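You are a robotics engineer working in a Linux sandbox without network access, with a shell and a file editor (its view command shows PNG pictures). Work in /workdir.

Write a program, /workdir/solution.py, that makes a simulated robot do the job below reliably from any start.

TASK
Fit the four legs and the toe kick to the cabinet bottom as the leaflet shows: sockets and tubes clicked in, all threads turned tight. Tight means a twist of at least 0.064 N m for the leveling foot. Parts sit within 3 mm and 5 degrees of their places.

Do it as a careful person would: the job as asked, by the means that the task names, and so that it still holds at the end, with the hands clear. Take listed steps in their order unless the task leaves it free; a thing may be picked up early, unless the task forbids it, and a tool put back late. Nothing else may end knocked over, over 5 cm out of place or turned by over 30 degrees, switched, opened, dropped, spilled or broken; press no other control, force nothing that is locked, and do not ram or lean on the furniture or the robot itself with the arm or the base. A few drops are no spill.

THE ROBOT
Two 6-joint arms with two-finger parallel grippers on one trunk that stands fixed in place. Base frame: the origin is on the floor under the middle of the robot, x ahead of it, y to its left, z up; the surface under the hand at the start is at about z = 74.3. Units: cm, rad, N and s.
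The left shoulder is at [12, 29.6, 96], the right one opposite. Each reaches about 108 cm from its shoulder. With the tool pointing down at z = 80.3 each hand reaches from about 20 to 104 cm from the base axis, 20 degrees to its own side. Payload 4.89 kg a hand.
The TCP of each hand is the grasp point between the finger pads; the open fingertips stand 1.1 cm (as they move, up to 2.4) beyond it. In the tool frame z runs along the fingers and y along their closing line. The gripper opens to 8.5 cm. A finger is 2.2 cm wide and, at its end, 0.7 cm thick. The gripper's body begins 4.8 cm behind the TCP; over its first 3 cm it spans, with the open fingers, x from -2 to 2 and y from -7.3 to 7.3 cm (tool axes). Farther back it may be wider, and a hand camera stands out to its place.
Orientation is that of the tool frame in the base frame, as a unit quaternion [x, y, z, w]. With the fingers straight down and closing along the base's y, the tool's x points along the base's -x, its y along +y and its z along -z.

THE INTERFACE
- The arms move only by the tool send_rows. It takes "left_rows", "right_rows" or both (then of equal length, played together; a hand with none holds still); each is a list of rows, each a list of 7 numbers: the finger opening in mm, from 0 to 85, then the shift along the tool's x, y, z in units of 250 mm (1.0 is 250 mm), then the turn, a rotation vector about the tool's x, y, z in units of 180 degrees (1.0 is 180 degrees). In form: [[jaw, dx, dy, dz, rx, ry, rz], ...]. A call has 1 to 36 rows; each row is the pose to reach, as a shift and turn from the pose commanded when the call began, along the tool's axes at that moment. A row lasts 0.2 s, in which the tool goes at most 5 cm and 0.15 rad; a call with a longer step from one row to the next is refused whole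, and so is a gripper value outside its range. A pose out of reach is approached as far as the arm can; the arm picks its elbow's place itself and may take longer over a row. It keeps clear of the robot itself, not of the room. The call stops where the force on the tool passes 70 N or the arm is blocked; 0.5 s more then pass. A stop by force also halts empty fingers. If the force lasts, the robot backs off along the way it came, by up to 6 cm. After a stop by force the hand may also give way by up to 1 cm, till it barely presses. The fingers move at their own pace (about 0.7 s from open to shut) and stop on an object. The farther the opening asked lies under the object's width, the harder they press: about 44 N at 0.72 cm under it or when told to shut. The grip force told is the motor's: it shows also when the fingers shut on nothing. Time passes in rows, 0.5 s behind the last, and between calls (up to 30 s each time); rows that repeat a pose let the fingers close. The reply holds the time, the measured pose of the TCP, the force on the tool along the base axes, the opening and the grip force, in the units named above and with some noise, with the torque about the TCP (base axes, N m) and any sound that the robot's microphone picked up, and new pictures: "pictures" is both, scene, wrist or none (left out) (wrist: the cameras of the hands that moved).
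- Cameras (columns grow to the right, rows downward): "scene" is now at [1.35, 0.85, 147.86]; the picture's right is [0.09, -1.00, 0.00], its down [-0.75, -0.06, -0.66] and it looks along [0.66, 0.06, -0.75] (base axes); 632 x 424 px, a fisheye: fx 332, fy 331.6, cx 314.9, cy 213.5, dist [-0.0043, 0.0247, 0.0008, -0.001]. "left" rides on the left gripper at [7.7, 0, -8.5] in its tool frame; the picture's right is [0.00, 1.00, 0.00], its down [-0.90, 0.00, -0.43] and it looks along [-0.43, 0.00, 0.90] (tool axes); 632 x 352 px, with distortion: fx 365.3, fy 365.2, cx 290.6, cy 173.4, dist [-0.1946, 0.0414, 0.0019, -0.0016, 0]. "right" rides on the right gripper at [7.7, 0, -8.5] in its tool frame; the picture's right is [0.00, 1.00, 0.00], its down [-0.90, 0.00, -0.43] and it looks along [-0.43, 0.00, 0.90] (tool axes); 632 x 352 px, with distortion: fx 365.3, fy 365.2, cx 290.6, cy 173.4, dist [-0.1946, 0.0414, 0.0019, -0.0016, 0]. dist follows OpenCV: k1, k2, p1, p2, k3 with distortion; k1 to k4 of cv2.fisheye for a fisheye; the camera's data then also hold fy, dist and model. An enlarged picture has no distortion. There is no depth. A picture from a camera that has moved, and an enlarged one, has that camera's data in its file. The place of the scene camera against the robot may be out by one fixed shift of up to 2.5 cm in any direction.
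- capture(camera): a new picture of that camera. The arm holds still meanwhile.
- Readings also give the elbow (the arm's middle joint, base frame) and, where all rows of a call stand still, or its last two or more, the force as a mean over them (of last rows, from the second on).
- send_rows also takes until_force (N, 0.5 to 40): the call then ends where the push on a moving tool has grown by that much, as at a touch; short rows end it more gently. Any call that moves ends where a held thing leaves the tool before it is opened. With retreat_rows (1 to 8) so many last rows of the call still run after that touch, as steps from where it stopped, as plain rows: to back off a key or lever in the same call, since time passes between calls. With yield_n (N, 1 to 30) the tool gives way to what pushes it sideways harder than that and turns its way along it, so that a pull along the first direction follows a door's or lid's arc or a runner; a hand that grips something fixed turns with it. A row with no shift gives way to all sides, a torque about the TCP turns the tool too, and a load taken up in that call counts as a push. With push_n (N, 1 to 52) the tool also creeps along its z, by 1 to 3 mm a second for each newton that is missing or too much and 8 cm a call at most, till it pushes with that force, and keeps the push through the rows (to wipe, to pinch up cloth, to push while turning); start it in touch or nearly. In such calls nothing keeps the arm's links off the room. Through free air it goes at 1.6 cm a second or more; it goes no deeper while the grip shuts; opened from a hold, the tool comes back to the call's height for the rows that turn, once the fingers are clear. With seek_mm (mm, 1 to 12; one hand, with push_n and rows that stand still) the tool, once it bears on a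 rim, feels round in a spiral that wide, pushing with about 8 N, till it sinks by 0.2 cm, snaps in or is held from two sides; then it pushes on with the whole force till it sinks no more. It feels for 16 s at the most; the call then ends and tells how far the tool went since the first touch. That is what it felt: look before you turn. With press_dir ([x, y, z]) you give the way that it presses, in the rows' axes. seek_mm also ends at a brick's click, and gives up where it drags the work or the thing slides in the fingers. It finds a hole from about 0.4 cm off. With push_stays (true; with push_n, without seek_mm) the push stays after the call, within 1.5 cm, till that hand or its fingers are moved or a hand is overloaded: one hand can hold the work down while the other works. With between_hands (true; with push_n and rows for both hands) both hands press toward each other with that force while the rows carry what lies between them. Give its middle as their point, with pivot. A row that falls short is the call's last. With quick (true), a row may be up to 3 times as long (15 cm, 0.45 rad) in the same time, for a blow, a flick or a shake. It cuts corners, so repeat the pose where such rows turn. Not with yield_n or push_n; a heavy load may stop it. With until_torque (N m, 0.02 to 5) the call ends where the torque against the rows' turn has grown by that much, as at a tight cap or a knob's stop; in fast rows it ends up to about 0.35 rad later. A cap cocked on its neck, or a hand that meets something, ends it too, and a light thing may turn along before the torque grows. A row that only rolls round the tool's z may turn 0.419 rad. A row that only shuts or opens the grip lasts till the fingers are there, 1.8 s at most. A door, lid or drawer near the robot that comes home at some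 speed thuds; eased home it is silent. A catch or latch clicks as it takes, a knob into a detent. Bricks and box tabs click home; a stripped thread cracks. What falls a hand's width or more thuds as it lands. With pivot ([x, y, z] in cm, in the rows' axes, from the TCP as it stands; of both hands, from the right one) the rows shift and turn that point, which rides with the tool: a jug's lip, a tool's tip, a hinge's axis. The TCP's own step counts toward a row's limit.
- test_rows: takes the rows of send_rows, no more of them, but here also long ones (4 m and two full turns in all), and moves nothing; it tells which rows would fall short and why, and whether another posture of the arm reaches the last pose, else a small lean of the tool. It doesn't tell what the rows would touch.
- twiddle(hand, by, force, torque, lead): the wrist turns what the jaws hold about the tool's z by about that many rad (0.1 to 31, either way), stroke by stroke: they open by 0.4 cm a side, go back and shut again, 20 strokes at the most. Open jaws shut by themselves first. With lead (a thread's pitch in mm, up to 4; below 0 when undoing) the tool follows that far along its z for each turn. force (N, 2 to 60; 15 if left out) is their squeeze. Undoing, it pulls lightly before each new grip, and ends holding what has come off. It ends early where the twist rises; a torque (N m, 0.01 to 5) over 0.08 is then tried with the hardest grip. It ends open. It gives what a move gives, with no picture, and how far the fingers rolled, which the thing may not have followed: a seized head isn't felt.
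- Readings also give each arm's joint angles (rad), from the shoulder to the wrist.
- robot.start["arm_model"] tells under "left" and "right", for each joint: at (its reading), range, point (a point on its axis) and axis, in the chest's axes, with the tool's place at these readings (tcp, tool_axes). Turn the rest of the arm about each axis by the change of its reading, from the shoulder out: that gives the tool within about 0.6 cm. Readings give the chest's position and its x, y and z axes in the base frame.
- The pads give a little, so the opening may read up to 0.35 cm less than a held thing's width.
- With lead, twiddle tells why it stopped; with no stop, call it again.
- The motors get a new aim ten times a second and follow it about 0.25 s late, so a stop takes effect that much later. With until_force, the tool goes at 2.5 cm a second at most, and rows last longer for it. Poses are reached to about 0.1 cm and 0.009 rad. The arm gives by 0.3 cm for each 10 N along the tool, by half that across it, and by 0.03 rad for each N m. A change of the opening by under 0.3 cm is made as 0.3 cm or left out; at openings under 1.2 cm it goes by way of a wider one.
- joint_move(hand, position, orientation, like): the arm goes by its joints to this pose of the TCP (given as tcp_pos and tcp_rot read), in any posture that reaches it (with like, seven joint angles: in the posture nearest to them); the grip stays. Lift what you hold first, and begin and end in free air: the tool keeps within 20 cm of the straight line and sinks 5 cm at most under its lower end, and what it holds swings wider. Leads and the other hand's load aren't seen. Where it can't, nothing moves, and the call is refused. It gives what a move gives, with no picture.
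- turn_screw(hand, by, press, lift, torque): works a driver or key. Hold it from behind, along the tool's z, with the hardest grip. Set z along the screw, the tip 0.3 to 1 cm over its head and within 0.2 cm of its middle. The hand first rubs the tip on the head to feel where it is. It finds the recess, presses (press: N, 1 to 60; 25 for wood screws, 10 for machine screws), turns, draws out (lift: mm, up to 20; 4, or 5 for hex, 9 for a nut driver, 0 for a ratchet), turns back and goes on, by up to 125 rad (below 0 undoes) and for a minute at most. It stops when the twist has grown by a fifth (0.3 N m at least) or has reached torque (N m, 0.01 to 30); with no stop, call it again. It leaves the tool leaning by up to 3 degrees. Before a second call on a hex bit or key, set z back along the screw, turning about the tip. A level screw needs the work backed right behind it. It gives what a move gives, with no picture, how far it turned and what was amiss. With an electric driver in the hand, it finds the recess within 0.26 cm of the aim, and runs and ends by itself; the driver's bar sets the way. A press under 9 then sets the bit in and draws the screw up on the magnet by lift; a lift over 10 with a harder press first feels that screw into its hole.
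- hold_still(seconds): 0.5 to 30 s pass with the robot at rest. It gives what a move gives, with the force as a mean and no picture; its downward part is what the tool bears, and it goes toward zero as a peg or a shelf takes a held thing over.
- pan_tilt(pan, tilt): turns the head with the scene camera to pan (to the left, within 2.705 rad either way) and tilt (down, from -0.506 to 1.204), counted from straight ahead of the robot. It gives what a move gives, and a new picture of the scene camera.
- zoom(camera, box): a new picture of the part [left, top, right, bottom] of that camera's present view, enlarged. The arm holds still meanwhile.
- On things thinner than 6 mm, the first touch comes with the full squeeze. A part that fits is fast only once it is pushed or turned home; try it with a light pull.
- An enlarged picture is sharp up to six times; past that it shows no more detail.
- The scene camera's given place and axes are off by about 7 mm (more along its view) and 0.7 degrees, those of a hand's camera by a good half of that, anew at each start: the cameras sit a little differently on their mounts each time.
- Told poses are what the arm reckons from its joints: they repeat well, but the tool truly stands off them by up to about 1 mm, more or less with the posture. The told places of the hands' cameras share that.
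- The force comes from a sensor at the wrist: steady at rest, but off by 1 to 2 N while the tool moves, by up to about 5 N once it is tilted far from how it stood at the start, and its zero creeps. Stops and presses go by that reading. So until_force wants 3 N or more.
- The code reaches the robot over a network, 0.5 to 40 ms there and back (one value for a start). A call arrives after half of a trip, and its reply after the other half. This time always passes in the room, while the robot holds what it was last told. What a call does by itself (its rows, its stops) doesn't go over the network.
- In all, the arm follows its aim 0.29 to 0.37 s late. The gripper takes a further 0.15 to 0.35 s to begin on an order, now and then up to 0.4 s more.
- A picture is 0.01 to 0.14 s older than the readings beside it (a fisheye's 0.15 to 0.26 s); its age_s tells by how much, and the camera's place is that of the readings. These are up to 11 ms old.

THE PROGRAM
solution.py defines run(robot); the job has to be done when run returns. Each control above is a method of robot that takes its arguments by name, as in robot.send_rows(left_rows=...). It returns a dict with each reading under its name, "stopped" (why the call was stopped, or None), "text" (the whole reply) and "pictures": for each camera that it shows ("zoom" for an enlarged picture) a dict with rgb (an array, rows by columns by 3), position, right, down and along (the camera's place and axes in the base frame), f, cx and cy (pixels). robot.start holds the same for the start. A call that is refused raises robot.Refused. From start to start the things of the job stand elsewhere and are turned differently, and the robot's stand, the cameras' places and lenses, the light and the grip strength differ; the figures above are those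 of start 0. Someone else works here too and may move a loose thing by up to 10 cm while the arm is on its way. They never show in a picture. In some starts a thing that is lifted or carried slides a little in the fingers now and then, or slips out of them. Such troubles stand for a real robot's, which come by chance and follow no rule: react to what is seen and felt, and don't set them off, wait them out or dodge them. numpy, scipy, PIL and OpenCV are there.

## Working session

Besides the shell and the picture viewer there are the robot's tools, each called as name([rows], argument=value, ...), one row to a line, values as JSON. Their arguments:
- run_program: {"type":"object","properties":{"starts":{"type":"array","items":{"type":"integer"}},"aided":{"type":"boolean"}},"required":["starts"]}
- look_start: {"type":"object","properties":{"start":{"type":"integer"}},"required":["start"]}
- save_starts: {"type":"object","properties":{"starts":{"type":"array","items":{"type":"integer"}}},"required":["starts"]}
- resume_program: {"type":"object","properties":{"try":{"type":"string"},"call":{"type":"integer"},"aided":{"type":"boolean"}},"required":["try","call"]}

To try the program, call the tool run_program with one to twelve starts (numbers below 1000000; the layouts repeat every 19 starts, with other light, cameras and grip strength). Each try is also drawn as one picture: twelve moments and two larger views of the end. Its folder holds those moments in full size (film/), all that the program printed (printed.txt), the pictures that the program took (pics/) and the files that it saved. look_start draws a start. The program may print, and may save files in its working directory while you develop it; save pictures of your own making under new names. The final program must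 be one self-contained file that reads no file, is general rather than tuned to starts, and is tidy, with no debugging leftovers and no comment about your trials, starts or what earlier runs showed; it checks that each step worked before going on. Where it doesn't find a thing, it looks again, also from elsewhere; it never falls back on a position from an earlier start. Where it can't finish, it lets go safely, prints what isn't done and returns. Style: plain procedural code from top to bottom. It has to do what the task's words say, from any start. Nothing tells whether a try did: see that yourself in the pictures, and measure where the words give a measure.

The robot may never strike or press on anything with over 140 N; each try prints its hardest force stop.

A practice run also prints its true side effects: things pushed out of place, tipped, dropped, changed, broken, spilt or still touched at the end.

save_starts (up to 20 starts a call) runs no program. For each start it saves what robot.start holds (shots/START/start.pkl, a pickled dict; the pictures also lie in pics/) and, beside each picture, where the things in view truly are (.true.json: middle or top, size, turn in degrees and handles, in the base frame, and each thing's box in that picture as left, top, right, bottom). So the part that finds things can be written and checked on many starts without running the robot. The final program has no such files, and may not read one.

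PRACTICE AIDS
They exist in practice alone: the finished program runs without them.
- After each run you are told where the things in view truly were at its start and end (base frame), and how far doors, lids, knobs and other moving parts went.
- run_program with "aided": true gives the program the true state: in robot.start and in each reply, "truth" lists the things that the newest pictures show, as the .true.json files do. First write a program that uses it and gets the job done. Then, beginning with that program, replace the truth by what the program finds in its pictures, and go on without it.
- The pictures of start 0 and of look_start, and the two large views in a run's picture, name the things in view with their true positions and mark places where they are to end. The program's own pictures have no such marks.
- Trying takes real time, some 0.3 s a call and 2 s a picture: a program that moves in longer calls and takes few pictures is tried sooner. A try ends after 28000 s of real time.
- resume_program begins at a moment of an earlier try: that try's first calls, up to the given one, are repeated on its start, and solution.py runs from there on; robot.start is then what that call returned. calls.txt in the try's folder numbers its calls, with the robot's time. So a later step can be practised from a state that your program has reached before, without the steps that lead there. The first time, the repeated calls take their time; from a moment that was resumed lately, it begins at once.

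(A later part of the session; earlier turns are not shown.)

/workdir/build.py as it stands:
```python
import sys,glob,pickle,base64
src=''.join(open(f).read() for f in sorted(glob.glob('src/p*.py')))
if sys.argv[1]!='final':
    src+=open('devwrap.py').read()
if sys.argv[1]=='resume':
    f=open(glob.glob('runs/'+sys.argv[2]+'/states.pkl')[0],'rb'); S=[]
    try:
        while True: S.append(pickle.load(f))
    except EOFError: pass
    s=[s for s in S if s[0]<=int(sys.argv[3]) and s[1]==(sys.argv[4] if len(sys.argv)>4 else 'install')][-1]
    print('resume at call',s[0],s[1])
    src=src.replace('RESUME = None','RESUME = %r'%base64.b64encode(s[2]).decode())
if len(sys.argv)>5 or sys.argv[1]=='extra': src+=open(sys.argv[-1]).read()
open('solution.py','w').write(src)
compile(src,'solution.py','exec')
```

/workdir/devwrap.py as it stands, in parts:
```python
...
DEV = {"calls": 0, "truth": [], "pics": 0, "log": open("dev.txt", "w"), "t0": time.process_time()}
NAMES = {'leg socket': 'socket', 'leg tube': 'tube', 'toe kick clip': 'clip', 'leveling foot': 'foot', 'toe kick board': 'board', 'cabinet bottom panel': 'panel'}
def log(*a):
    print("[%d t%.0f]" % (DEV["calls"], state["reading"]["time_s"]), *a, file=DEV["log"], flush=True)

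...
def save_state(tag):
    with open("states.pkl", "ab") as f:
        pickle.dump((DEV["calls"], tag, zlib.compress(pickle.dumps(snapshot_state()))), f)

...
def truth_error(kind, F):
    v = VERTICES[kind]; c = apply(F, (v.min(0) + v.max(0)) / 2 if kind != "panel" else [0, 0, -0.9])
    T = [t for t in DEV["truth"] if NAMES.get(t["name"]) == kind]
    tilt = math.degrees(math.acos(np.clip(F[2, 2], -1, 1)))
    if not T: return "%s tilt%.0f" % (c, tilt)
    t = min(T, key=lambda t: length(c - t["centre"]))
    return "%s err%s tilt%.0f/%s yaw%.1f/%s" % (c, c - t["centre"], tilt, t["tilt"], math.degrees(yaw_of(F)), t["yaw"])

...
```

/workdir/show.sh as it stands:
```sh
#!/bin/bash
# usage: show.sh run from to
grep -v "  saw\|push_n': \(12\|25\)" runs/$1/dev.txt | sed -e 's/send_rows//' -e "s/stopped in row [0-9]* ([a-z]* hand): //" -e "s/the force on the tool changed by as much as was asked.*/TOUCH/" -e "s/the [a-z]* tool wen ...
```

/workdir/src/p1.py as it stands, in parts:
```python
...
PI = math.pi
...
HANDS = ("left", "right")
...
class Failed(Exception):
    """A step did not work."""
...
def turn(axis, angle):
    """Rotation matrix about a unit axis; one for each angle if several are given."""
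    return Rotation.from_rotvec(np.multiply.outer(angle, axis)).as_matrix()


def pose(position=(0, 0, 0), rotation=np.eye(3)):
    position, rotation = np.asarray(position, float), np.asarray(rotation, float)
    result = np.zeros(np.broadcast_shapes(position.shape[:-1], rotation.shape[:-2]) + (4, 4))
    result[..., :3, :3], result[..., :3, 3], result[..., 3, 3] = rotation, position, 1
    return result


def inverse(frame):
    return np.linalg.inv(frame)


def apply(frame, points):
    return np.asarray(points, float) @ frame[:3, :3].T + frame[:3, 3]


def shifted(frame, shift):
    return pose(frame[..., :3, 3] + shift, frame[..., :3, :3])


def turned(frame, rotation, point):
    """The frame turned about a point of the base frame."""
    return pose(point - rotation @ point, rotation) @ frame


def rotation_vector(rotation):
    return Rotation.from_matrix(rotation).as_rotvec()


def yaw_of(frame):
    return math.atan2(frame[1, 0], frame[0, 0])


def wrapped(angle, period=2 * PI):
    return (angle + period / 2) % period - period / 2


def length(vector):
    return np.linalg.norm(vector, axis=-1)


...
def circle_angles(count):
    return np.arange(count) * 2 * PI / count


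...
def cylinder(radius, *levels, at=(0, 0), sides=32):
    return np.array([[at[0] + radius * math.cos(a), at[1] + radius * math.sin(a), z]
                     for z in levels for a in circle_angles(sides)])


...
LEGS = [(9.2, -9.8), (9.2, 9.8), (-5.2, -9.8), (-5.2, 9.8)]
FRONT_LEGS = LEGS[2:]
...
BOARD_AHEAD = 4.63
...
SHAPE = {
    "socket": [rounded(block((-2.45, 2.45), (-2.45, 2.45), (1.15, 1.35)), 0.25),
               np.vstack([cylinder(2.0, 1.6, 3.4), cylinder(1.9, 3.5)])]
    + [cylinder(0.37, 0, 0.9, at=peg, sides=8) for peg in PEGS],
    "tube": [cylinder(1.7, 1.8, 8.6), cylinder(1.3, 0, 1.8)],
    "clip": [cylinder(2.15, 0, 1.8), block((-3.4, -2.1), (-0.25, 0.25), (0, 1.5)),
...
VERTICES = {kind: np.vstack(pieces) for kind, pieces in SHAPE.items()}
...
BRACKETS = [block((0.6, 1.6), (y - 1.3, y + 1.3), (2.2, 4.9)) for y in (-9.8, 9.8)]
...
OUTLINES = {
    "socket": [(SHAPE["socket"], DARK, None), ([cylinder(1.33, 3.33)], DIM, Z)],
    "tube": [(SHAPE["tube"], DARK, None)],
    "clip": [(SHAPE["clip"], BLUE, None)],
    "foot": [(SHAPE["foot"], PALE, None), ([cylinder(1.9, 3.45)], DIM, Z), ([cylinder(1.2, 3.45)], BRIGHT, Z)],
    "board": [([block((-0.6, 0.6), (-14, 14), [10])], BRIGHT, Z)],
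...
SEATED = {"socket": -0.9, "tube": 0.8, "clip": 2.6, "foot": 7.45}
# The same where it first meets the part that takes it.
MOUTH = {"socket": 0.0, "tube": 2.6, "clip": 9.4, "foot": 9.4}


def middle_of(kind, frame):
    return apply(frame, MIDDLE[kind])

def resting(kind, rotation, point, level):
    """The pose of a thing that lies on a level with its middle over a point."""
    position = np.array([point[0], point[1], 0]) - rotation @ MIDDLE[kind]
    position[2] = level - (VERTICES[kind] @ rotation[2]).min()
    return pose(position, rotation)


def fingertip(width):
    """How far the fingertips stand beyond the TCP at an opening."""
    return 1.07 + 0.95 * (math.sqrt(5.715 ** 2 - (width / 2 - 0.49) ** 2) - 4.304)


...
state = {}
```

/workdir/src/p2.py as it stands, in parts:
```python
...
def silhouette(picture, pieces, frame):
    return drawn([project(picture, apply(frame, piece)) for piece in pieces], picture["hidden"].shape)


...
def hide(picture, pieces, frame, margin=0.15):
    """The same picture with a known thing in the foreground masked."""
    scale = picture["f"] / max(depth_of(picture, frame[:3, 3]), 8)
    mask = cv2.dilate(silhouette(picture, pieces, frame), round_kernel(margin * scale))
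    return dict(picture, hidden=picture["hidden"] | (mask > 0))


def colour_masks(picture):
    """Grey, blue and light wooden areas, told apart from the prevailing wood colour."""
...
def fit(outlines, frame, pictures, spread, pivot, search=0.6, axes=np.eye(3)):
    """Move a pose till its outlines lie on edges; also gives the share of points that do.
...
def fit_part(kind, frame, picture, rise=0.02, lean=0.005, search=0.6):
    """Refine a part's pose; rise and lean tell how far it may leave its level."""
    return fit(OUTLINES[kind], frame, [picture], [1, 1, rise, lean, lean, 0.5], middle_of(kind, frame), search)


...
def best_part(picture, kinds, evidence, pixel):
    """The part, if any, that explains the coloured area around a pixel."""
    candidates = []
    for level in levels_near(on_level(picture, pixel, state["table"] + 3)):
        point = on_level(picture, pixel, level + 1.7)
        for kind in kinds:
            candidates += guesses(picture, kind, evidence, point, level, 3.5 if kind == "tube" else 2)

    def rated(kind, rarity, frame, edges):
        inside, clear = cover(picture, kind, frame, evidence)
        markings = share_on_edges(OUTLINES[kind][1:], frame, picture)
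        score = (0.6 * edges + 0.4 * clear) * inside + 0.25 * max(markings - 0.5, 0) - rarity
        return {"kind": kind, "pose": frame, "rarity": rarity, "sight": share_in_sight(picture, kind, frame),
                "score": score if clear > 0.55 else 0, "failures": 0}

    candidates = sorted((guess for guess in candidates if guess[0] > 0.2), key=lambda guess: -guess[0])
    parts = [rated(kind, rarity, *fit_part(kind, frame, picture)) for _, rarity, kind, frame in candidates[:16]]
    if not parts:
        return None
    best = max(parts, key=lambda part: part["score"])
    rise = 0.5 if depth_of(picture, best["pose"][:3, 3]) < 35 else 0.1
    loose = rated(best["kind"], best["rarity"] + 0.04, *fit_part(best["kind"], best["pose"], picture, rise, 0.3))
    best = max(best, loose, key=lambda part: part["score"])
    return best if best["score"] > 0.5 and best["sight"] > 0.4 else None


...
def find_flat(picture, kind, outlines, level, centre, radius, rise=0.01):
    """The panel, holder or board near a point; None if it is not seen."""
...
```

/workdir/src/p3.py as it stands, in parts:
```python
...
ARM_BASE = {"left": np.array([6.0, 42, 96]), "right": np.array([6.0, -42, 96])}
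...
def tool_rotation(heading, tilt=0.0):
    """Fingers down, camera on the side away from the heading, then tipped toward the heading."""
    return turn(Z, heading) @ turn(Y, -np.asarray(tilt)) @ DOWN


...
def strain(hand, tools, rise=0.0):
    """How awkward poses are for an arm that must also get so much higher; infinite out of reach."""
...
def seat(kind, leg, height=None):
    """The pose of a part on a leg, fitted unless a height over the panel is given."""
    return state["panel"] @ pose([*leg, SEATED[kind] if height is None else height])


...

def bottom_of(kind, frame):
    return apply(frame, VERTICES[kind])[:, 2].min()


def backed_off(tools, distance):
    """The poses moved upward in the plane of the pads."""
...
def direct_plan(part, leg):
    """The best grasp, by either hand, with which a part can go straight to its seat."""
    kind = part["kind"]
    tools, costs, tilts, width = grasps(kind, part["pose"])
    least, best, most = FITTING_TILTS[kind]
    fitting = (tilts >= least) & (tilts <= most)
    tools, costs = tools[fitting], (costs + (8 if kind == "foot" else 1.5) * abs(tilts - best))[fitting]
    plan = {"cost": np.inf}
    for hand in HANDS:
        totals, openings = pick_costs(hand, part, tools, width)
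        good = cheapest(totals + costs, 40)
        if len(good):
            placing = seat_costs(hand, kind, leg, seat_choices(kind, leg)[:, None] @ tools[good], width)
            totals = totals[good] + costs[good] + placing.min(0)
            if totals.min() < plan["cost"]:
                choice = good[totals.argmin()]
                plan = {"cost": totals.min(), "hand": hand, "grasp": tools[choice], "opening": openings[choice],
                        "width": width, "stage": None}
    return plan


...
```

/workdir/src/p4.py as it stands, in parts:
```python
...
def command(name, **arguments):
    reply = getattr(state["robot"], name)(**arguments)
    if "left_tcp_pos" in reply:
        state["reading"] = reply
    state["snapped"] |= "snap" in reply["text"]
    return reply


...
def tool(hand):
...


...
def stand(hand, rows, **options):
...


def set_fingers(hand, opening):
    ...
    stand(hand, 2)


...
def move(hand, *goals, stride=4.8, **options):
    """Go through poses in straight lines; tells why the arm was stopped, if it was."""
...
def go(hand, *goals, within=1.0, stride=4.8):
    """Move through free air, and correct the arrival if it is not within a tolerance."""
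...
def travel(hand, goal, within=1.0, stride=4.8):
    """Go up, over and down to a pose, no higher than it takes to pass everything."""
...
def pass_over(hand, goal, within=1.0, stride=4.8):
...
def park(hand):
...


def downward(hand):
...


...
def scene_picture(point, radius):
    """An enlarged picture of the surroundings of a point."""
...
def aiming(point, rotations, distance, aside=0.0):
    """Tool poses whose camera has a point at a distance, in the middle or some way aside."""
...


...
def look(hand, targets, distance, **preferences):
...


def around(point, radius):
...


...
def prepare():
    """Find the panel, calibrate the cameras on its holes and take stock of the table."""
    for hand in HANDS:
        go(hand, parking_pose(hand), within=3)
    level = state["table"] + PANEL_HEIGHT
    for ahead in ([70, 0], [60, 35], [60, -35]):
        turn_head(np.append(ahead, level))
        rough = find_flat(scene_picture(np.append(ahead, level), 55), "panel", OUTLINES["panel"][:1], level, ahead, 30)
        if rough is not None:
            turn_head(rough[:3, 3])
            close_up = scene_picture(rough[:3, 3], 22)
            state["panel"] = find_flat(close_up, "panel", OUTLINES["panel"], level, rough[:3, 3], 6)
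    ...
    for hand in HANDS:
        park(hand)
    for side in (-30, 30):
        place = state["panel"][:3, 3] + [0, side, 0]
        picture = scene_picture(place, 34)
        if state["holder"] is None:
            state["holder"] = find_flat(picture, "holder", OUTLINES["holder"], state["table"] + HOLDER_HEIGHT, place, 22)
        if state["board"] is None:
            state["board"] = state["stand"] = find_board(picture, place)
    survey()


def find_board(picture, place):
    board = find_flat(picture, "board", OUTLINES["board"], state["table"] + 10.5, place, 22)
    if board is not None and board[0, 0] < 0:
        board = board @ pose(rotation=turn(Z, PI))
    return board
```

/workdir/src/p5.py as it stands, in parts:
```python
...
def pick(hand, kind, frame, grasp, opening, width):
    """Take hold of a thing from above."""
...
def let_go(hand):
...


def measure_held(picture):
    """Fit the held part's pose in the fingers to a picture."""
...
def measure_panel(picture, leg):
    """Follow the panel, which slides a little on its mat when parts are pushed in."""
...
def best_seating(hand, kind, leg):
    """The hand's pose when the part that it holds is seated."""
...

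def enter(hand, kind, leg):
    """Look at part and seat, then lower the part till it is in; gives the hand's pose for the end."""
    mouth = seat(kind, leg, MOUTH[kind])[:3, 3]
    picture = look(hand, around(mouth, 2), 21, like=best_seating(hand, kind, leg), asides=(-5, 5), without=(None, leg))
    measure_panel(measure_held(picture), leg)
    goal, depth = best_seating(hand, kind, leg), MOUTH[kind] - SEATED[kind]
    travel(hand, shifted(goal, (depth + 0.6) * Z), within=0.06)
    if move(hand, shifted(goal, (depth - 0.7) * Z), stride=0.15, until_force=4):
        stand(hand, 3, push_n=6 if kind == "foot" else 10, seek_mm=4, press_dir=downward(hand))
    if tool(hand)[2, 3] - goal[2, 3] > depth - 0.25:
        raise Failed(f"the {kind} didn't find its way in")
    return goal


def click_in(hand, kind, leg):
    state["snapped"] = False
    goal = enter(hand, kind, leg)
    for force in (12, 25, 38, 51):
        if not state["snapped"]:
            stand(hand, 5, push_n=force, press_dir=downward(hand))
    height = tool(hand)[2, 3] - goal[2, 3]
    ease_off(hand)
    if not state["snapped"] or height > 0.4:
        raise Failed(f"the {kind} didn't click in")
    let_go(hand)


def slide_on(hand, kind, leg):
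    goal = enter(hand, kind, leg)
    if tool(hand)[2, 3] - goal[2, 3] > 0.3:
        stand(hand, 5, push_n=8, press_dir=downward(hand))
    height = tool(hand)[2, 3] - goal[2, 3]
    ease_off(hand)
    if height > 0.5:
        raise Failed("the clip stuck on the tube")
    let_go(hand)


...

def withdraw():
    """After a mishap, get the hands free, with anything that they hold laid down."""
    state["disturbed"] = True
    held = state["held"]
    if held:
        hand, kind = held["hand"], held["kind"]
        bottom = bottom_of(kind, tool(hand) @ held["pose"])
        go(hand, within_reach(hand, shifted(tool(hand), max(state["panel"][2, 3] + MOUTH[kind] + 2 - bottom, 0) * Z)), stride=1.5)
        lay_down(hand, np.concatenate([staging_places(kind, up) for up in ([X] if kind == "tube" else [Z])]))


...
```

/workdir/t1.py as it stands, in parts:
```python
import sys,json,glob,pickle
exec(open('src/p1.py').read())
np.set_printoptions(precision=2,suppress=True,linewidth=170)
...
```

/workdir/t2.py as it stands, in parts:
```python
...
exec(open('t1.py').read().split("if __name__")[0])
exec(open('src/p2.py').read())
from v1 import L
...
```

```bash
cd /workdir && python3 - <<'EOF'
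s=open('src/p2.py').read()
s=s.replace('''    loose = rated(best["kind"], best["rarity"] + 0.04, *fit_part(best["kind"], best["pose"], picture, rise, 0.3))
    best = max(best, loose, key=lambda part: part["score"])
''','''    propped = rated(best["kind"], best["rarity"] + 0.1, *fit_part(best["kind"], best["pose"], picture, rise, 0.3))
    if propped["score"] > best["score"] and bottom_of(best["kind"], propped["pose"]) > state["table"] - 0.2:
        best = propped
''')
open('src/p2.py','w').write(s)
s=open('src/p3.py').read()
f='''def bottom_of(kind, frame):
    return apply(frame, VERTICES[kind])[:, 2].min()


'''
s=s.replace(f,'')
open('src/p3.py','w').write(s)
s=open('src/p1.py').read()
s=s.replace('def resting(',f+'def resting(')
s=s.replace('''MOUTH = {"socket": 0.0, "tube": 2.6, "clip": 9.4, "foot": 9.4}
''','''MOUTH = {"socket": 0.0, "tube": 2.6, "clip": 9.4, "foot": 9.4}
# How far it then sinks in without force.
FREE_WAY = {"socket": 0.8, "tube": 1.45, "clip": 1.5, "foot": 0.65}
''')
open('src/p1.py','w').write(s)
s=open('src/p5.py').read()
a=s.index('def enter('); b=s.index('def click_in')
s=s[:a]+'''def enter(hand, kind, leg):
    """Look at part and seat, then lower the part till it is in; gives the hand's pose for the end."""
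    depth = MOUTH[kind] - SEATED[kind]
    for twist, asides in ((0, (-5, 5)), (0.035, (-7,)), (-0.035, (7,))):
        mouth = seat(kind, leg, MOUTH[kind])[:3, 3]
        picture = look(hand, around(mouth, 2), 21, like=best_seating(hand, kind, leg), asides=asides, without=(None, leg))
        measure_panel(measure_held(picture), leg)
        goal = turned(best_seating(hand, kind, leg), turn(Z, twist * (kind == "socket")), mouth)

        def sunk():
            return goal[2, 3] + depth - tool(hand)[2, 3]

        travel(hand, shifted(goal, (depth + 0.6) * Z), within=0.06)
        move(hand, shifted(goal, (depth - FREE_WAY[kind] - 0.2) * Z), stride=0.12, until_force=7)
        if sunk() < 0.55 * FREE_WAY[kind]:
            stand(hand, 3, push_n=6 if kind == "foot" else 10, seek_mm=4, press_dir=downward(hand))
        if sunk() > 0.55 * FREE_WAY[kind]:
            return goal
        go(hand, shifted(tool(hand), 1.5 * Z))
    raise Failed(f"the {kind} didn't find its way in")


'''+s[b:]
s=s.replace('''    if tool(hand)[2, 3] - goal[2, 3] > 0.3:
        stand(hand, 5, push_n=8, press_dir=downward(hand))
    height''','''    for force in (7, 14):
        if tool(hand)[2, 3] - goal[2, 3] > 0.3:
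            move(hand, shifted(tool(hand), (goal[2, 3] - 0.2 - tool(hand)[2, 3]) * Z), stride=0.4, until_force=force)
    height''')
a=s.index('def withdraw(')
tail=s[a:]; s=s[:a].rstrip()+'\n'
open('src/p5.py','w').write(s)
open('src/p7.py','w').write('\n\n# ---------------------------------------------------------------- the job\n\n'+tail.replace('''    for hand in HANDS:
        park(hand)
''','''    fit_board()
    for hand in HANDS:
        park(hand)
'''))
s=open('src/p4.py').read()
s=s[:s.index('def find_board(')].rstrip()+'\n'
open('src/p4.py','w').write(s)
EOF
cat > src/p6.py <<'EOF'


# ---------------------------------------------------------------- the toe kick

def find_board(picture, point, radius, level):
    """The standing board, with its brackets on the side on which they are seen, or else the far one."""
    board = find_flat(picture, "board", OUTLINES["board"], level + 10, point, radius)
    if board is None:
        return None
    half_turn = pose(rotation=turn(Z, PI))
    if apply(inverse(board), picture["pose"][:3, 3])[0] < 0:
        board = board @ half_turn
    light = colour_masks(picture)["light"]
    brackets, face = (light[silhouette(picture, pieces, board) > 0] for pieces in (BRACKETS, SHAPE["board"]))
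    return board if len(brackets) and np.median(brackets) < 0.6 * np.median(face) else board @ half_turn


def nearest_hand(point):
    return min(HANDS, key=lambda hand: length(point - ARM_BASE[hand]))


def measure_clip(hand, leg):
    """Look at a clip from the front; gives how far it is turned from its place."""
    head = apply(state["panel"], [leg[0] - 3, leg[1], 4])
    picture = look(hand, around(head, 1), 22, like=pose(head, tool_rotation(yaw_of(state["panel"]))), without=(None, leg))
    measure_panel(picture, leg)
    picture = hide(picture, [cylinder(1.7, 4.4, 9.4), cylinder(2.52, 9.5, 10.9)], seat("clip", leg, 0), 0.05)
    fits = [fit(OUTLINES["clip"], seat("clip", leg) @ pose(rotation=turn(Z, angle)), [picture],
                [0.05, 0.05, 0.2, 1e-3, 1e-3, 0.3], seat("clip", leg)[:3, 3]) for angle in wrapped(circle_angles(24))]
    clip, share = max(fits, key=lambda result: result[1])
    if share < 0.5:
        raise Failed("a clip is not seen in its place")
    angle = yaw_of(inverse(state["panel"]) @ clip)
    state["fitted"]["clip", leg] = pose([*leg, SEATED["clip"]], turn(Z, angle))
    return angle


def align_clip(hand, leg):
    """Turn a clip by its head till that points to the front."""
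    for _ in range(4):
        state["opening"][hand] = 8.5
        angle = measure_clip(hand, leg)
        if abs(angle) < 0.08:
            return
        rotation = tool_rotation(0, 0.45)
        pinch = pose([-3.5, 0, 0.7] - rotation[:, 2] * fingertip(1.6), rotation)
        start, end = (seat("clip", leg) @ pose(rotation=turn(Z, yaw)) @ pinch for yaw in (angle, 0))
        state["opening"][hand] = 3.6
        travel(hand, start @ pose(-5 * Z), within=0.1)
        if not move(hand, start, stride=0.4, until_force=6):
            set_fingers(hand, 1.4)
            axis = seat("clip", leg)[:3, 3]
            move(hand, *(turned(start, turn(Z, -share * angle), axis) for share in np.linspace(0.1, 1, 10)), until_force=8)
            set_fingers(hand, 3.6)
        go(hand, tool(hand) @ pose(-5 * Z))
    raise Failed("a clip can't be turned to the front")


def board_seat(height=0.0, ahead=0.0):
    return state["panel"] @ pose([FRONT_LEGS[0][0] - BOARD_AHEAD - ahead, 0, height])


def take_board():
    top = apply(state["board"], 10 * Z)
    hand = nearest_hand(top)
    state["opening"][hand] = 8.5
    picture = look(hand, around(top, 0.3) + Z, 28, like=pose(top, tool_rotation(wrapped(yaw_of(state["board"]), PI))))
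    board = find_board(picture, top, 12, state["board"][2, 3])
    if board is None:
        raise Failed("the toe kick is not where it was")
    options = pose(8.8 * Z, tool_rotation(np.array([-PI / 2, PI / 2])))
    grasp = options[(strain(hand, board @ options, 5) + strain(hand, board_seat() @ options, 5)).argmin()]
    state["board"] = board
    pick(hand, "board", board, grasp, 4, 1.2)
    state["board"], state["held"]["pose"] = None, inverse(grasp)
    go(hand, shifted(tool(hand), 3 * Z), stride=1)
    return hand


def fit_board():
    for leg in FRONT_LEGS:
        align_clip(nearest_hand(apply(state["board"], Z)), leg)
    hand = take_board()
    grasp = inverse(state["held"]["pose"])
    travel(hand, board_seat(3.9, 3) @ grasp, stride=3)
    go(hand, board_seat(3.9) @ grasp, within=0.05, stride=0.6)
    move(hand, board_seat(-0.3) @ grasp, stride=0.2, until_force=6)
EOF
sed -i 's/state\["board"\] = state\["stand"\] = find_board(picture, place)/state["board"] = state["stand"] = find_board(picture, place, 22, state["table"] + 0.5)/' src/p4.py
cat > x1.py <<'EOF'

def other_view(point, heading, tilt, dist, box=None):
    state["opening"]["left"]=8.5
    pass_over("left", aiming(point, tool_rotation(heading, tilt), dist))
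    command("zoom", camera="left", box=box or [190, 110, 390, 230])
def fit_board():
    state["held"]=None; state["parked"]={"left":True,"right":True}; state["opening"]={"left":8.5,"right":8.5}
    state["fitted"]["foot",LEGS[3]]=pose([*LEGS[3],7.45]); state["loose"]=[]
    save_state("board")
    for leg in FRONT_LEGS:
        log("clip", measure_clip("right", leg))
    b=apply(state["board"],[1.1,9.8,4.9])
    travel("right", aiming(b+[1.5,0,0], tool_rotation(1.57,-0.3), 17)); command("zoom",camera="right",box=[220,120,360,230])
    hand = take_board()
    log("board", truth_error("board", tool(hand)@state["held"]["pose"]))
    grasp = inverse(state["held"]["pose"])
    travel(hand, board_seat(3.9, 3) @ grasp, stride=3)
    go(hand, board_seat(3.9) @ grasp, within=0.05, stride=0.6)
    save_state("hover")
    scene_picture(board_seat(6)[:3,3],20)
    log("board", truth_error("board", tool(hand)@state["held"]["pose"]))
    move(hand, board_seat(-0.3) @ grasp, stride=0.2, until_force=6)
    log("height", (tool(hand)@state["held"]["pose"])[2,3]-state["panel"][2,3])
    scene_picture(board_seat(6)[:3,3],20)
    log("board", truth_error("board", tool(hand)@state["held"]["pose"]))
def install(*a): pass
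EOF
python3 build.py resume 011_start0 328 held x1.py
```

```text
resume at call 318 held
```

resume_program(try="011_start0", call=328, aided=true)

```text
start 0: the program crashed; ended at 1230 s after 0 calls; force stops 0; side effects: none; picture: runs/012_start0/film.png
truly, at the start (base frame, cm): toe kick clip middle [56.7, -41.0, 75.2], turned 98.0 degrees; toe kick clip middle [93.8, -28.0, 75.2], turned -83.0 degrees; toe kick board middle [81.4, -31.5, 79.5], turned -90.0 degrees; leg socket middle [53.0, 26.5, 75.8], turned 173.0 degrees; leg tube middle [87.4, 52.4, 75.7], turned 60.0 degrees; leveling foot middle [52.0, -19.3, 75.7], turned -60.0 degrees; leg socket middle [63.6, 42.7, 75.8], turned 107.0 degrees; leg tube middle [62.2, 25.8, 75.7], turned 54.0 degrees; leveling foot middle [68.9, -47.4, 75.7], turned -60.0 degrees; leg socket middle [72.1, 27.9, 75.8], turned -110.0 degrees; leg tube middle [84.8, 29.0, 75.7], turned 165.0 degrees; leveling foot middle [67.6, -22.4, 76.7], turned -90.0 degrees; leg socket middle [74.6, 42.2, 75.8], turned -69.0 degrees; leg tube middle [89.1, 38.1, 75.7], turned 80.0 degrees; leveling foot middle [72.9, -31.9, 75.7], turned -35.0 degrees; cabinet bottom panel middle [71.5, 1.0, 75.2], turned -90.0 degrees
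truly, at the end (base frame, cm): toe kick clip middle [64.0, -8.6, 79.9], turned -94.0 degrees; toe kick clip middle [65.4, 10.8, 79.9], turned -91.0 degrees; toe kick board middle [81.4, -31.5, 79.5], turned -90.0 degrees; leg socket middle [79.3, -9.7, 77.0], turned 176.0 degrees; leg tube middle [80.7, 9.9, 81.2], turned 148.0 degrees; leveling foot middle [79.3, -9.7, 85.3], turned 116.0 degrees; leg socket middle [64.9, -8.7, 77.0], turned 86.0 degrees; leg tube middle [79.3, -9.7, 81.2], turned 149.0 degrees; leveling foot middle [64.9, -8.7, 85.3], turned 156.0 degrees; leg socket middle [80.7, 9.9, 77.0], turned -94.0 degrees; leg tube middle [66.3, 10.9, 81.2], turned 151.0 degrees; leveling foot middle [80.7, 9.9, 85.3], turned 114.0 degrees; leg socket middle [66.3, 10.9, 77.0], turned -94.0 degrees; leg tube middle [64.9, -8.7, 81.2], turned 143.0 degrees; leveling foot middle [66.3, 10.9, 85.3], turned -173.0 degrees
Traceback (most recent call last):
  File "solution.py", line 1667, in run
    _run(robot)
    ~~~~^^^^^^^
  File "solution.py", line 1552, in run
    state.update(robot=robot, reading=robot.start, head=robot.start["pictures"]["scene"], snapped=False, disturbed=False,
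                                                        ~~~~~~~~~~~~~~~~~~~~~~~^^^^^^^^^
KeyError: 'scene'

Traceback (most recent call last):
  File "solution.py", line 1667, in run
    _run(robot)
    ~~~~^^^^^^^
  File "solution.py", line 1552, in run
    state.update(robot=robot, reading=robot.start, head=robot.start["pictures"]["scene"], snapped=False, disturbed=False,
                                                        ~~~~~~~~~~~~~~~~~~~~~~~^^^^^^^^^
KeyError: 'scene'

During handling of the above exception, another exception occurred:

Traceback (most recent call last):
  File "solution.py", line 1669, in run
    print(traceback.format_exc()[-900:])
    ~~~~~^^^^^^^^^^^^^^^^^^^^^^^^^^^^^^^
  File "solution.py", line 1577, in print
    if "file" not in k: log("PRINT", *a)
                        ~~~^^^^^^^^^^^^^
  File "solution.py", line 1573, in log
    print("[%d t%.0f]" % (DEV["calls"], state["reading"]["time_s"]), *a, file=DEV["log"], flush=True)
                                        ~~~~~^^^^^^^^^^^
KeyError: 'reading'
```

```bash
cd /workdir && sed -i 's/ head=robot.start\["pictures"\]\["scene"\],//' src/p7.py && python3 - <<'EOF'
s=open('src/p4.py').read()
s=s.replace('''take stock of the table."""
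''','''take stock of the table."""
    state["head"] = state["reading"]["pictures"]["scene"]
''')
open('src/p4.py','w').write(s)
EOF
python3 build.py resume 011_start0 328 held x1.py
```

```text
resume at call 318 held
```

resume_program(try="011_start0", call=328, aided=true)

```text
start 0: the program ran to its end; ended at 1286 s after 23 calls; force stops 0; side effects: lg kick is still touched; picture: runs/013_start0/film.png
truly, at the start (base frame, cm): toe kick clip middle [56.7, -41.0, 75.2], turned 98.0 degrees; toe kick clip middle [93.8, -28.0, 75.2], turned -83.0 degrees; toe kick board middle [81.4, -31.5, 79.5], turned -90.0 degrees; leg socket middle [53.0, 26.5, 75.8], turned 173.0 degrees; leg tube middle [87.4, 52.4, 75.7], turned 60.0 degrees; leveling foot middle [52.0, -19.3, 75.7], turned -60.0 degrees; leg socket middle [63.6, 42.7, 75.8], turned 107.0 degrees; leg tube middle [62.2, 25.8, 75.7], turned 54.0 degrees; leveling foot middle [68.9, -47.4, 75.7], turned -60.0 degrees; leg socket middle [72.1, 27.9, 75.8], turned -110.0 degrees; leg tube middle [84.8, 29.0, 75.7], turned 165.0 degrees; leveling foot middle [67.6, -22.4, 76.7], turned -90.0 degrees; leg socket middle [74.6, 42.2, 75.8], turned -69.0 degrees; leg tube middle [89.1, 38.1, 75.7], turned 80.0 degrees; leveling foot middle [72.9, -31.9, 75.7], turned -35.0 degrees; cabinet bottom panel middle [71.5, 1.0, 75.2], turned -90.0 degrees
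truly, at the end (base frame, cm): toe kick clip middle [64.1, -8.6, 79.9], turned -94.0 degrees; toe kick clip middle [65.5, 10.9, 79.9], turned -94.0 degrees; toe kick board middle [41.8, -42.5, 114.0], turned 180.0 degrees; leg socket middle [79.3, -9.7, 77.0], turned 176.0 degrees; leg tube middle [80.7, 9.9, 81.2], turned 148.0 degrees; leveling foot middle [79.3, -9.7, 85.3], turned 116.0 degrees; leg socket middle [64.9, -8.7, 77.0], turned 86.0 degrees; leg tube middle [79.3, -9.7, 81.2], turned 149.0 degrees; leveling foot middle [64.9, -8.7, 85.3], turned 156.0 degrees; leg socket middle [80.7, 9.9, 77.0], turned -94.0 degrees; leg tube middle [66.3, 10.9, 81.2], turned 151.0 degrees; leveling foot middle [80.7, 9.9, 85.3], turned 114.0 degrees; leg socket middle [66.3, 10.9, 77.0], turned -94.0 degrees; leg tube middle [64.9, -8.7, 81.2], turned 143.0 degrees; leveling foot middle [66.3, 10.9, 85.3], turned -173.0 degrees
END calls 23 time 1286.1 cpu 1 fitted 14
```

```bash
cd /workdir && ./show.sh 013_start0 0 100; ls runs/013_start0/pics | grep png | tr '\n' ' '; python3 - <<'EOF'
import cv2,glob,numpy as np
f=sorted(glob.glob('runs/013_start0/pics/*zoom.png')); r=sorted(glob.glob('runs/013_start0/pics/*right.png'))
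g=lambda p:(255*(cv2.imread(p)/255.)**0.7).astype(np.uint8)
cv2.imwrite('tmp/a.png',np.vstack([np.hstack([g(r[0]),g(f[0])]),np.hstack([g(f[1]),g(f[2])])]))
EOF
```

```text
[2 t1235] panel share 0.54 moved [-0.06 0.03 0. ] -0.0067 [70.97 0.78 75.24] err[0.17 0.08 0.04] tilt0/0 yaw-4.2/-94.0
[2 t1235] clip 2.7774474440646166
[4 t1238] panel share 0.61 moved [-0.04 0.01 -0.01] 0.0020 [70.93 0.78 75.24] err[0.13 0.08 0.04] tilt0/0 yaw-4.1/-94.0
[4 t1238] clip 2.9020861917026344
[12 t1261] r {'until_force': 7} [ 80.99 -31.58 83.27] F [0.3, -0.1, 1.2] T [0.05, 0.04, -0.03] w 4.02 []
[13 t1263] picked [ 80.99 -31.58 83.28] w 1.21
[14 t1264] board [ 80.96 -31.58 82.5 ] err[-0.44 -0.08 0. ] tilt0/0 yaw-0.2/-90.0
[19 t1275] board [61.13 1.49 85. ] err[-0.47 -0.01 0. ] tilt0/0 yaw-3.9/-94.0
[20 t1280] r {'until_force': 6} [61.1 1.44 84.88] F [-0.1, -1.0, -0.3] T [0.13, 0.07, -0.08] w 1.21 []
[21 t1281] r {'until_force': 6} [61.09 1.44 84.86] F [0.2, -0.6, 3.5] T [-0.01, 0.05, -0.04] w 1.21 []
[21 t1281] height -0.07551086092261983
[22 t1281] board [61.1 1.43 81.06] err[-0.5 0.03 -0.04] tilt0/0 yaw-3.9/-94.0
[23 t1286] PRINT END calls 23 time 1286.1 cpu 1 fitted 14
381_right.png 383_right.png 386_zoom.png 389_right.png 398_zoom.png 401_zoom.png Traceback (most recent call last):
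  File "<stdin>", line 4, in <module>
    return _nx.concatenate(arrs, 1, dtype=dtype, casting=casting)
           ~~~~~~~~~~~~~~~^^^^^^^^^^^^^^^^^^^^^^^^^^^^^^^^^^^^^^^
ValueError: all the input array dimensions except for the concatenation axis must match exactly, but along dimension 0, the array at index 0 has size 352 and the array at index 1 has size 351
```

```bash
cd /workdir && python3 - <<'EOF'
import cv2,glob,numpy as np
f=sorted(glob.glob('runs/013_start0/pics/*zoom.png')); r=sorted(glob.glob('runs/013_start0/pics/*right.png'))
g=lambda p:(255*(cv2.imread(p)/255.)**0.7).astype(np.uint8)
cv2.imwrite('tmp/a.png',np.vstack([np.hstack([g(r[0])[:351],g(f[0])]),np.hstack([g(f[1]),g(f[2])])]))
EOF
```

```text
(no output)
```

View /workdir/tmp/a.png

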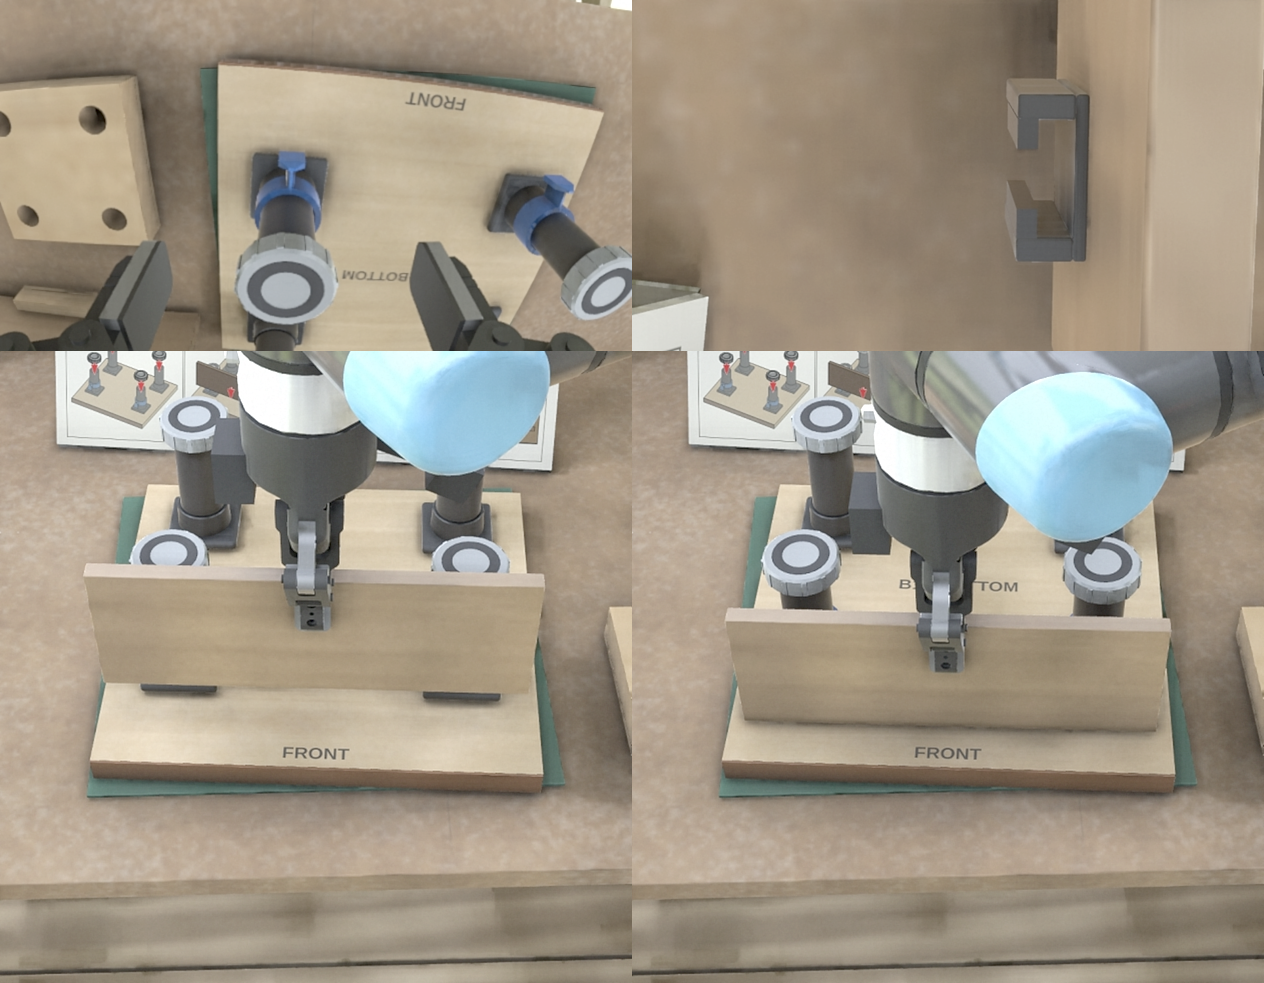

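```bash
cd /workdir && head -3 runs/013_start0/calls.txt && tail -2 runs/013_start0/calls.txt && python3 - <<'EOF'
s=open('src/p6.py').read()
a=s.index('    fits = [fit(OUTLINES["clip"]'); b=s.index('    angle = yaw_of(inverse')
s=s[:a]+'''    blue = colour_masks(picture)["blue"] & ~picture["hidden"]
    turns = [seat("clip", leg) @ pose(rotation=turn(Z, angle)) for angle in circle_angles(72)]
    cover_of = [blue[silhouette(picture, SHAPE["clip"][2:], frame) > 0].mean()
                * (~silhouette(picture, SHAPE["clip"][:1], frame) & silhouette(picture, SHAPE["clip"][2:], frame)).sum() for frame in turns]
    clip, share = fit(OUTLINES["clip"], turns[np.argmax(cover_of)], [picture], [0.05, 0.05, 0.2, 1e-3, 1e-3, 0.3], seat("clip", leg)[:3, 3])
    if share < 0.5:
        raise Failed("a clip is not seen in its place")
'''+s[b:]
s=s.replace('''    cover_of = [blue[silhouette(picture, SHAPE["clip"][2:], frame) > 0].mean()
                * (~silhouette(picture, SHAPE["clip"][:1], frame) & silhouette(picture, SHAPE["clip"][2:], frame)).sum() for frame in turns]
    clip, share = fit(OUTLINES["clip"], turns[np.argmax(cover_of)], [picture], [0.05, 0.05, 0.2, 1e-3, 1e-3, 0.3], seat("clip", leg)[:3, 3])
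''','''    guess = max(turns, key=lambda frame: evidence[silhouette(picture, SHAPE["clip"], frame) > 0].sum())
    clip, share = fit(OUTLINES["clip"], guess, [picture], [0.05, 0.05, 0.2, 1e-3, 1e-3, 0.3], guess[:3, 3])
''').replace('''    blue = colour_masks(picture)["blue"] & ~picture["hidden"]
''','''    evidence = (2 * colour_masks(picture)["blue"] - 1) * ~picture["hidden"]
''')
open('src/p6.py','w').write(s)
EOF
cat > x1.py <<'EOF'

def fit_board():
    state["held"]=None; state["parked"]={"left":True,"right":True}; state["opening"]={"left":8.5,"right":8.5}
    state["fitted"]["foot",LEGS[3]]=pose([*LEGS[3],7.45]); state["loose"]=[]
    for leg in FRONT_LEGS:
        log("clip", measure_clip("right", leg))
    hand = take_board()
    grasp = inverse(state["held"]["pose"])
    travel(hand, board_seat(3.9, 3) @ grasp, stride=3)
    def height(): return (tool(hand)@state["held"]["pose"])[2,3]-state["panel"][2,3]
    def tell(tag):
        command("capture",camera=hand)
        T={n:[t for t in DEV["truth"] if NAMES.get(t["name"])==n] for n in ("board","panel")}
        log(tag,"height %.2f"%height(), [(t["centre"],t["yaw"],t["tilt"]) for n in T for t in T[n]])
    for dx,dy,da in ((0.12,0,0),(-0.12,0,0),(0,0.45,0),(0.25,0,0),(-0.25,0,0),(0,0,0.02),(0.15,-0.3,-0.015)):
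        off=pose([dx,dy,0],turn(Z,da)); log("=====",dx,dy,da)
        go(hand, board_seat(3.9) @ off @ grasp, within=0.05, stride=0.6)
        move(hand, board_seat(-0.3) @ off @ grasp, stride=0.2, until_force=6); tell("down")
        if height()>0.4:
            stand(hand,3,push_n=8,seek_mm=3); tell("seek")
        if height()>0.4:
            move(hand, shifted(tool(hand),-(height()+0.2)*Z), stride=0.2, until_force=8); tell("down2")
        move(hand, shifted(tool(hand),(3.9-height())*Z), stride=0.3, until_force=10)
        pic=scene_picture(board_seat(6)[:3,3],20)
        F=tool(hand)@state["held"]["pose"]
        G,sh=fit(OUTLINES["board"],F,[pic],[0.3,1,0.5,0.1,1e-3,0.01],tool(hand)[:3,3],0.6)
        log("in hand",sh,(inverse(F)@G)[:3,3],rotation_vector((inverse(F)@G)[:3,:3]), truth_error("board",F))
        before=state["panel"]
        measure_panel(hide(pic,SHAPE["board"],G,0.2),(0,0))
    move(hand, board_seat(-0.3) @ grasp, stride=0.2, until_force=6); let_go(hand)
def install(*a): pass
EOF
python3 build.py resume 011_start0 328 held x1.py
```

```text
1 1.9 s send_rows
2 4.7 s send_rows
3 5.8 s pan_tilt
350 1281.3 s zoom
351 1286.1 s send_rows
resume at call 318 held
```

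resume_program(try="011_start0", call=328, aided=true)

```text
start 0: the program ran to its end; ended at 1369 s after 73 calls; force stops 0; side effects: none; picture: runs/014_start0/film.png
truly, at the start (base frame, cm): toe kick clip middle [56.7, -41.0, 75.2], turned 98.0 degrees; toe kick clip middle [93.8, -28.0, 75.2], turned -83.0 degrees; toe kick board middle [81.4, -31.5, 79.5], turned -90.0 degrees; leg socket middle [53.0, 26.5, 75.8], turned 173.0 degrees; leg tube middle [87.4, 52.4, 75.7], turned 60.0 degrees; leveling foot middle [52.0, -19.3, 75.7], turned -60.0 degrees; leg socket middle [63.6, 42.7, 75.8], turned 107.0 degrees; leg tube middle [62.2, 25.8, 75.7], turned 54.0 degrees; leveling foot middle [68.9, -47.4, 75.7], turned -60.0 degrees; leg socket middle [72.1, 27.9, 75.8], turned -110.0 degrees; leg tube middle [84.8, 29.0, 75.7], turned 165.0 degrees; leveling foot middle [67.6, -22.4, 76.7], turned -90.0 degrees; leg socket middle [74.6, 42.2, 75.8], turned -69.0 degrees; leg tube middle [89.1, 38.1, 75.7], turned 80.0 degrees; leveling foot middle [72.9, -31.9, 75.7], turned -35.0 degrees; cabinet bottom panel middle [71.5, 1.0, 75.2], turned -90.0 degrees
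truly, at the end (base frame, cm): toe kick clip middle [64.0, -8.6, 79.9], turned -95.0 degrees; toe kick clip middle [65.5, 11.0, 79.9], turned -102.0 degrees; toe kick board middle [60.8, 1.5, 81.1], turned -91.0 degrees; leg socket middle [79.3, -9.7, 77.0], turned 176.0 degrees; leg tube middle [80.7, 9.9, 81.2], turned 148.0 degrees; leveling foot middle [79.3, -9.7, 85.3], turned 116.0 degrees; leg socket middle [65.0, -8.7, 77.0], turned 86.0 degrees; leg tube middle [79.3, -9.7, 81.2], turned 149.0 degrees; leveling foot middle [65.0, -8.7, 85.3], turned 156.0 degrees; leg socket middle [80.7, 9.9, 77.0], turned -94.0 degrees; leg tube middle [66.3, 10.9, 81.2], turned 151.0 degrees; leveling foot middle [80.7, 9.9, 85.3], turned 114.0 degrees; leg socket middle [66.3, 10.9, 77.0], turned -94.0 degrees; leg tube middle [65.0, -8.7, 81.2], turned 143.0 degrees; leveling foot middle [66.3, 10.9, 85.3], turned -173.0 degrees
END calls 73 time 1369.2 cpu 2 fitted 14
```

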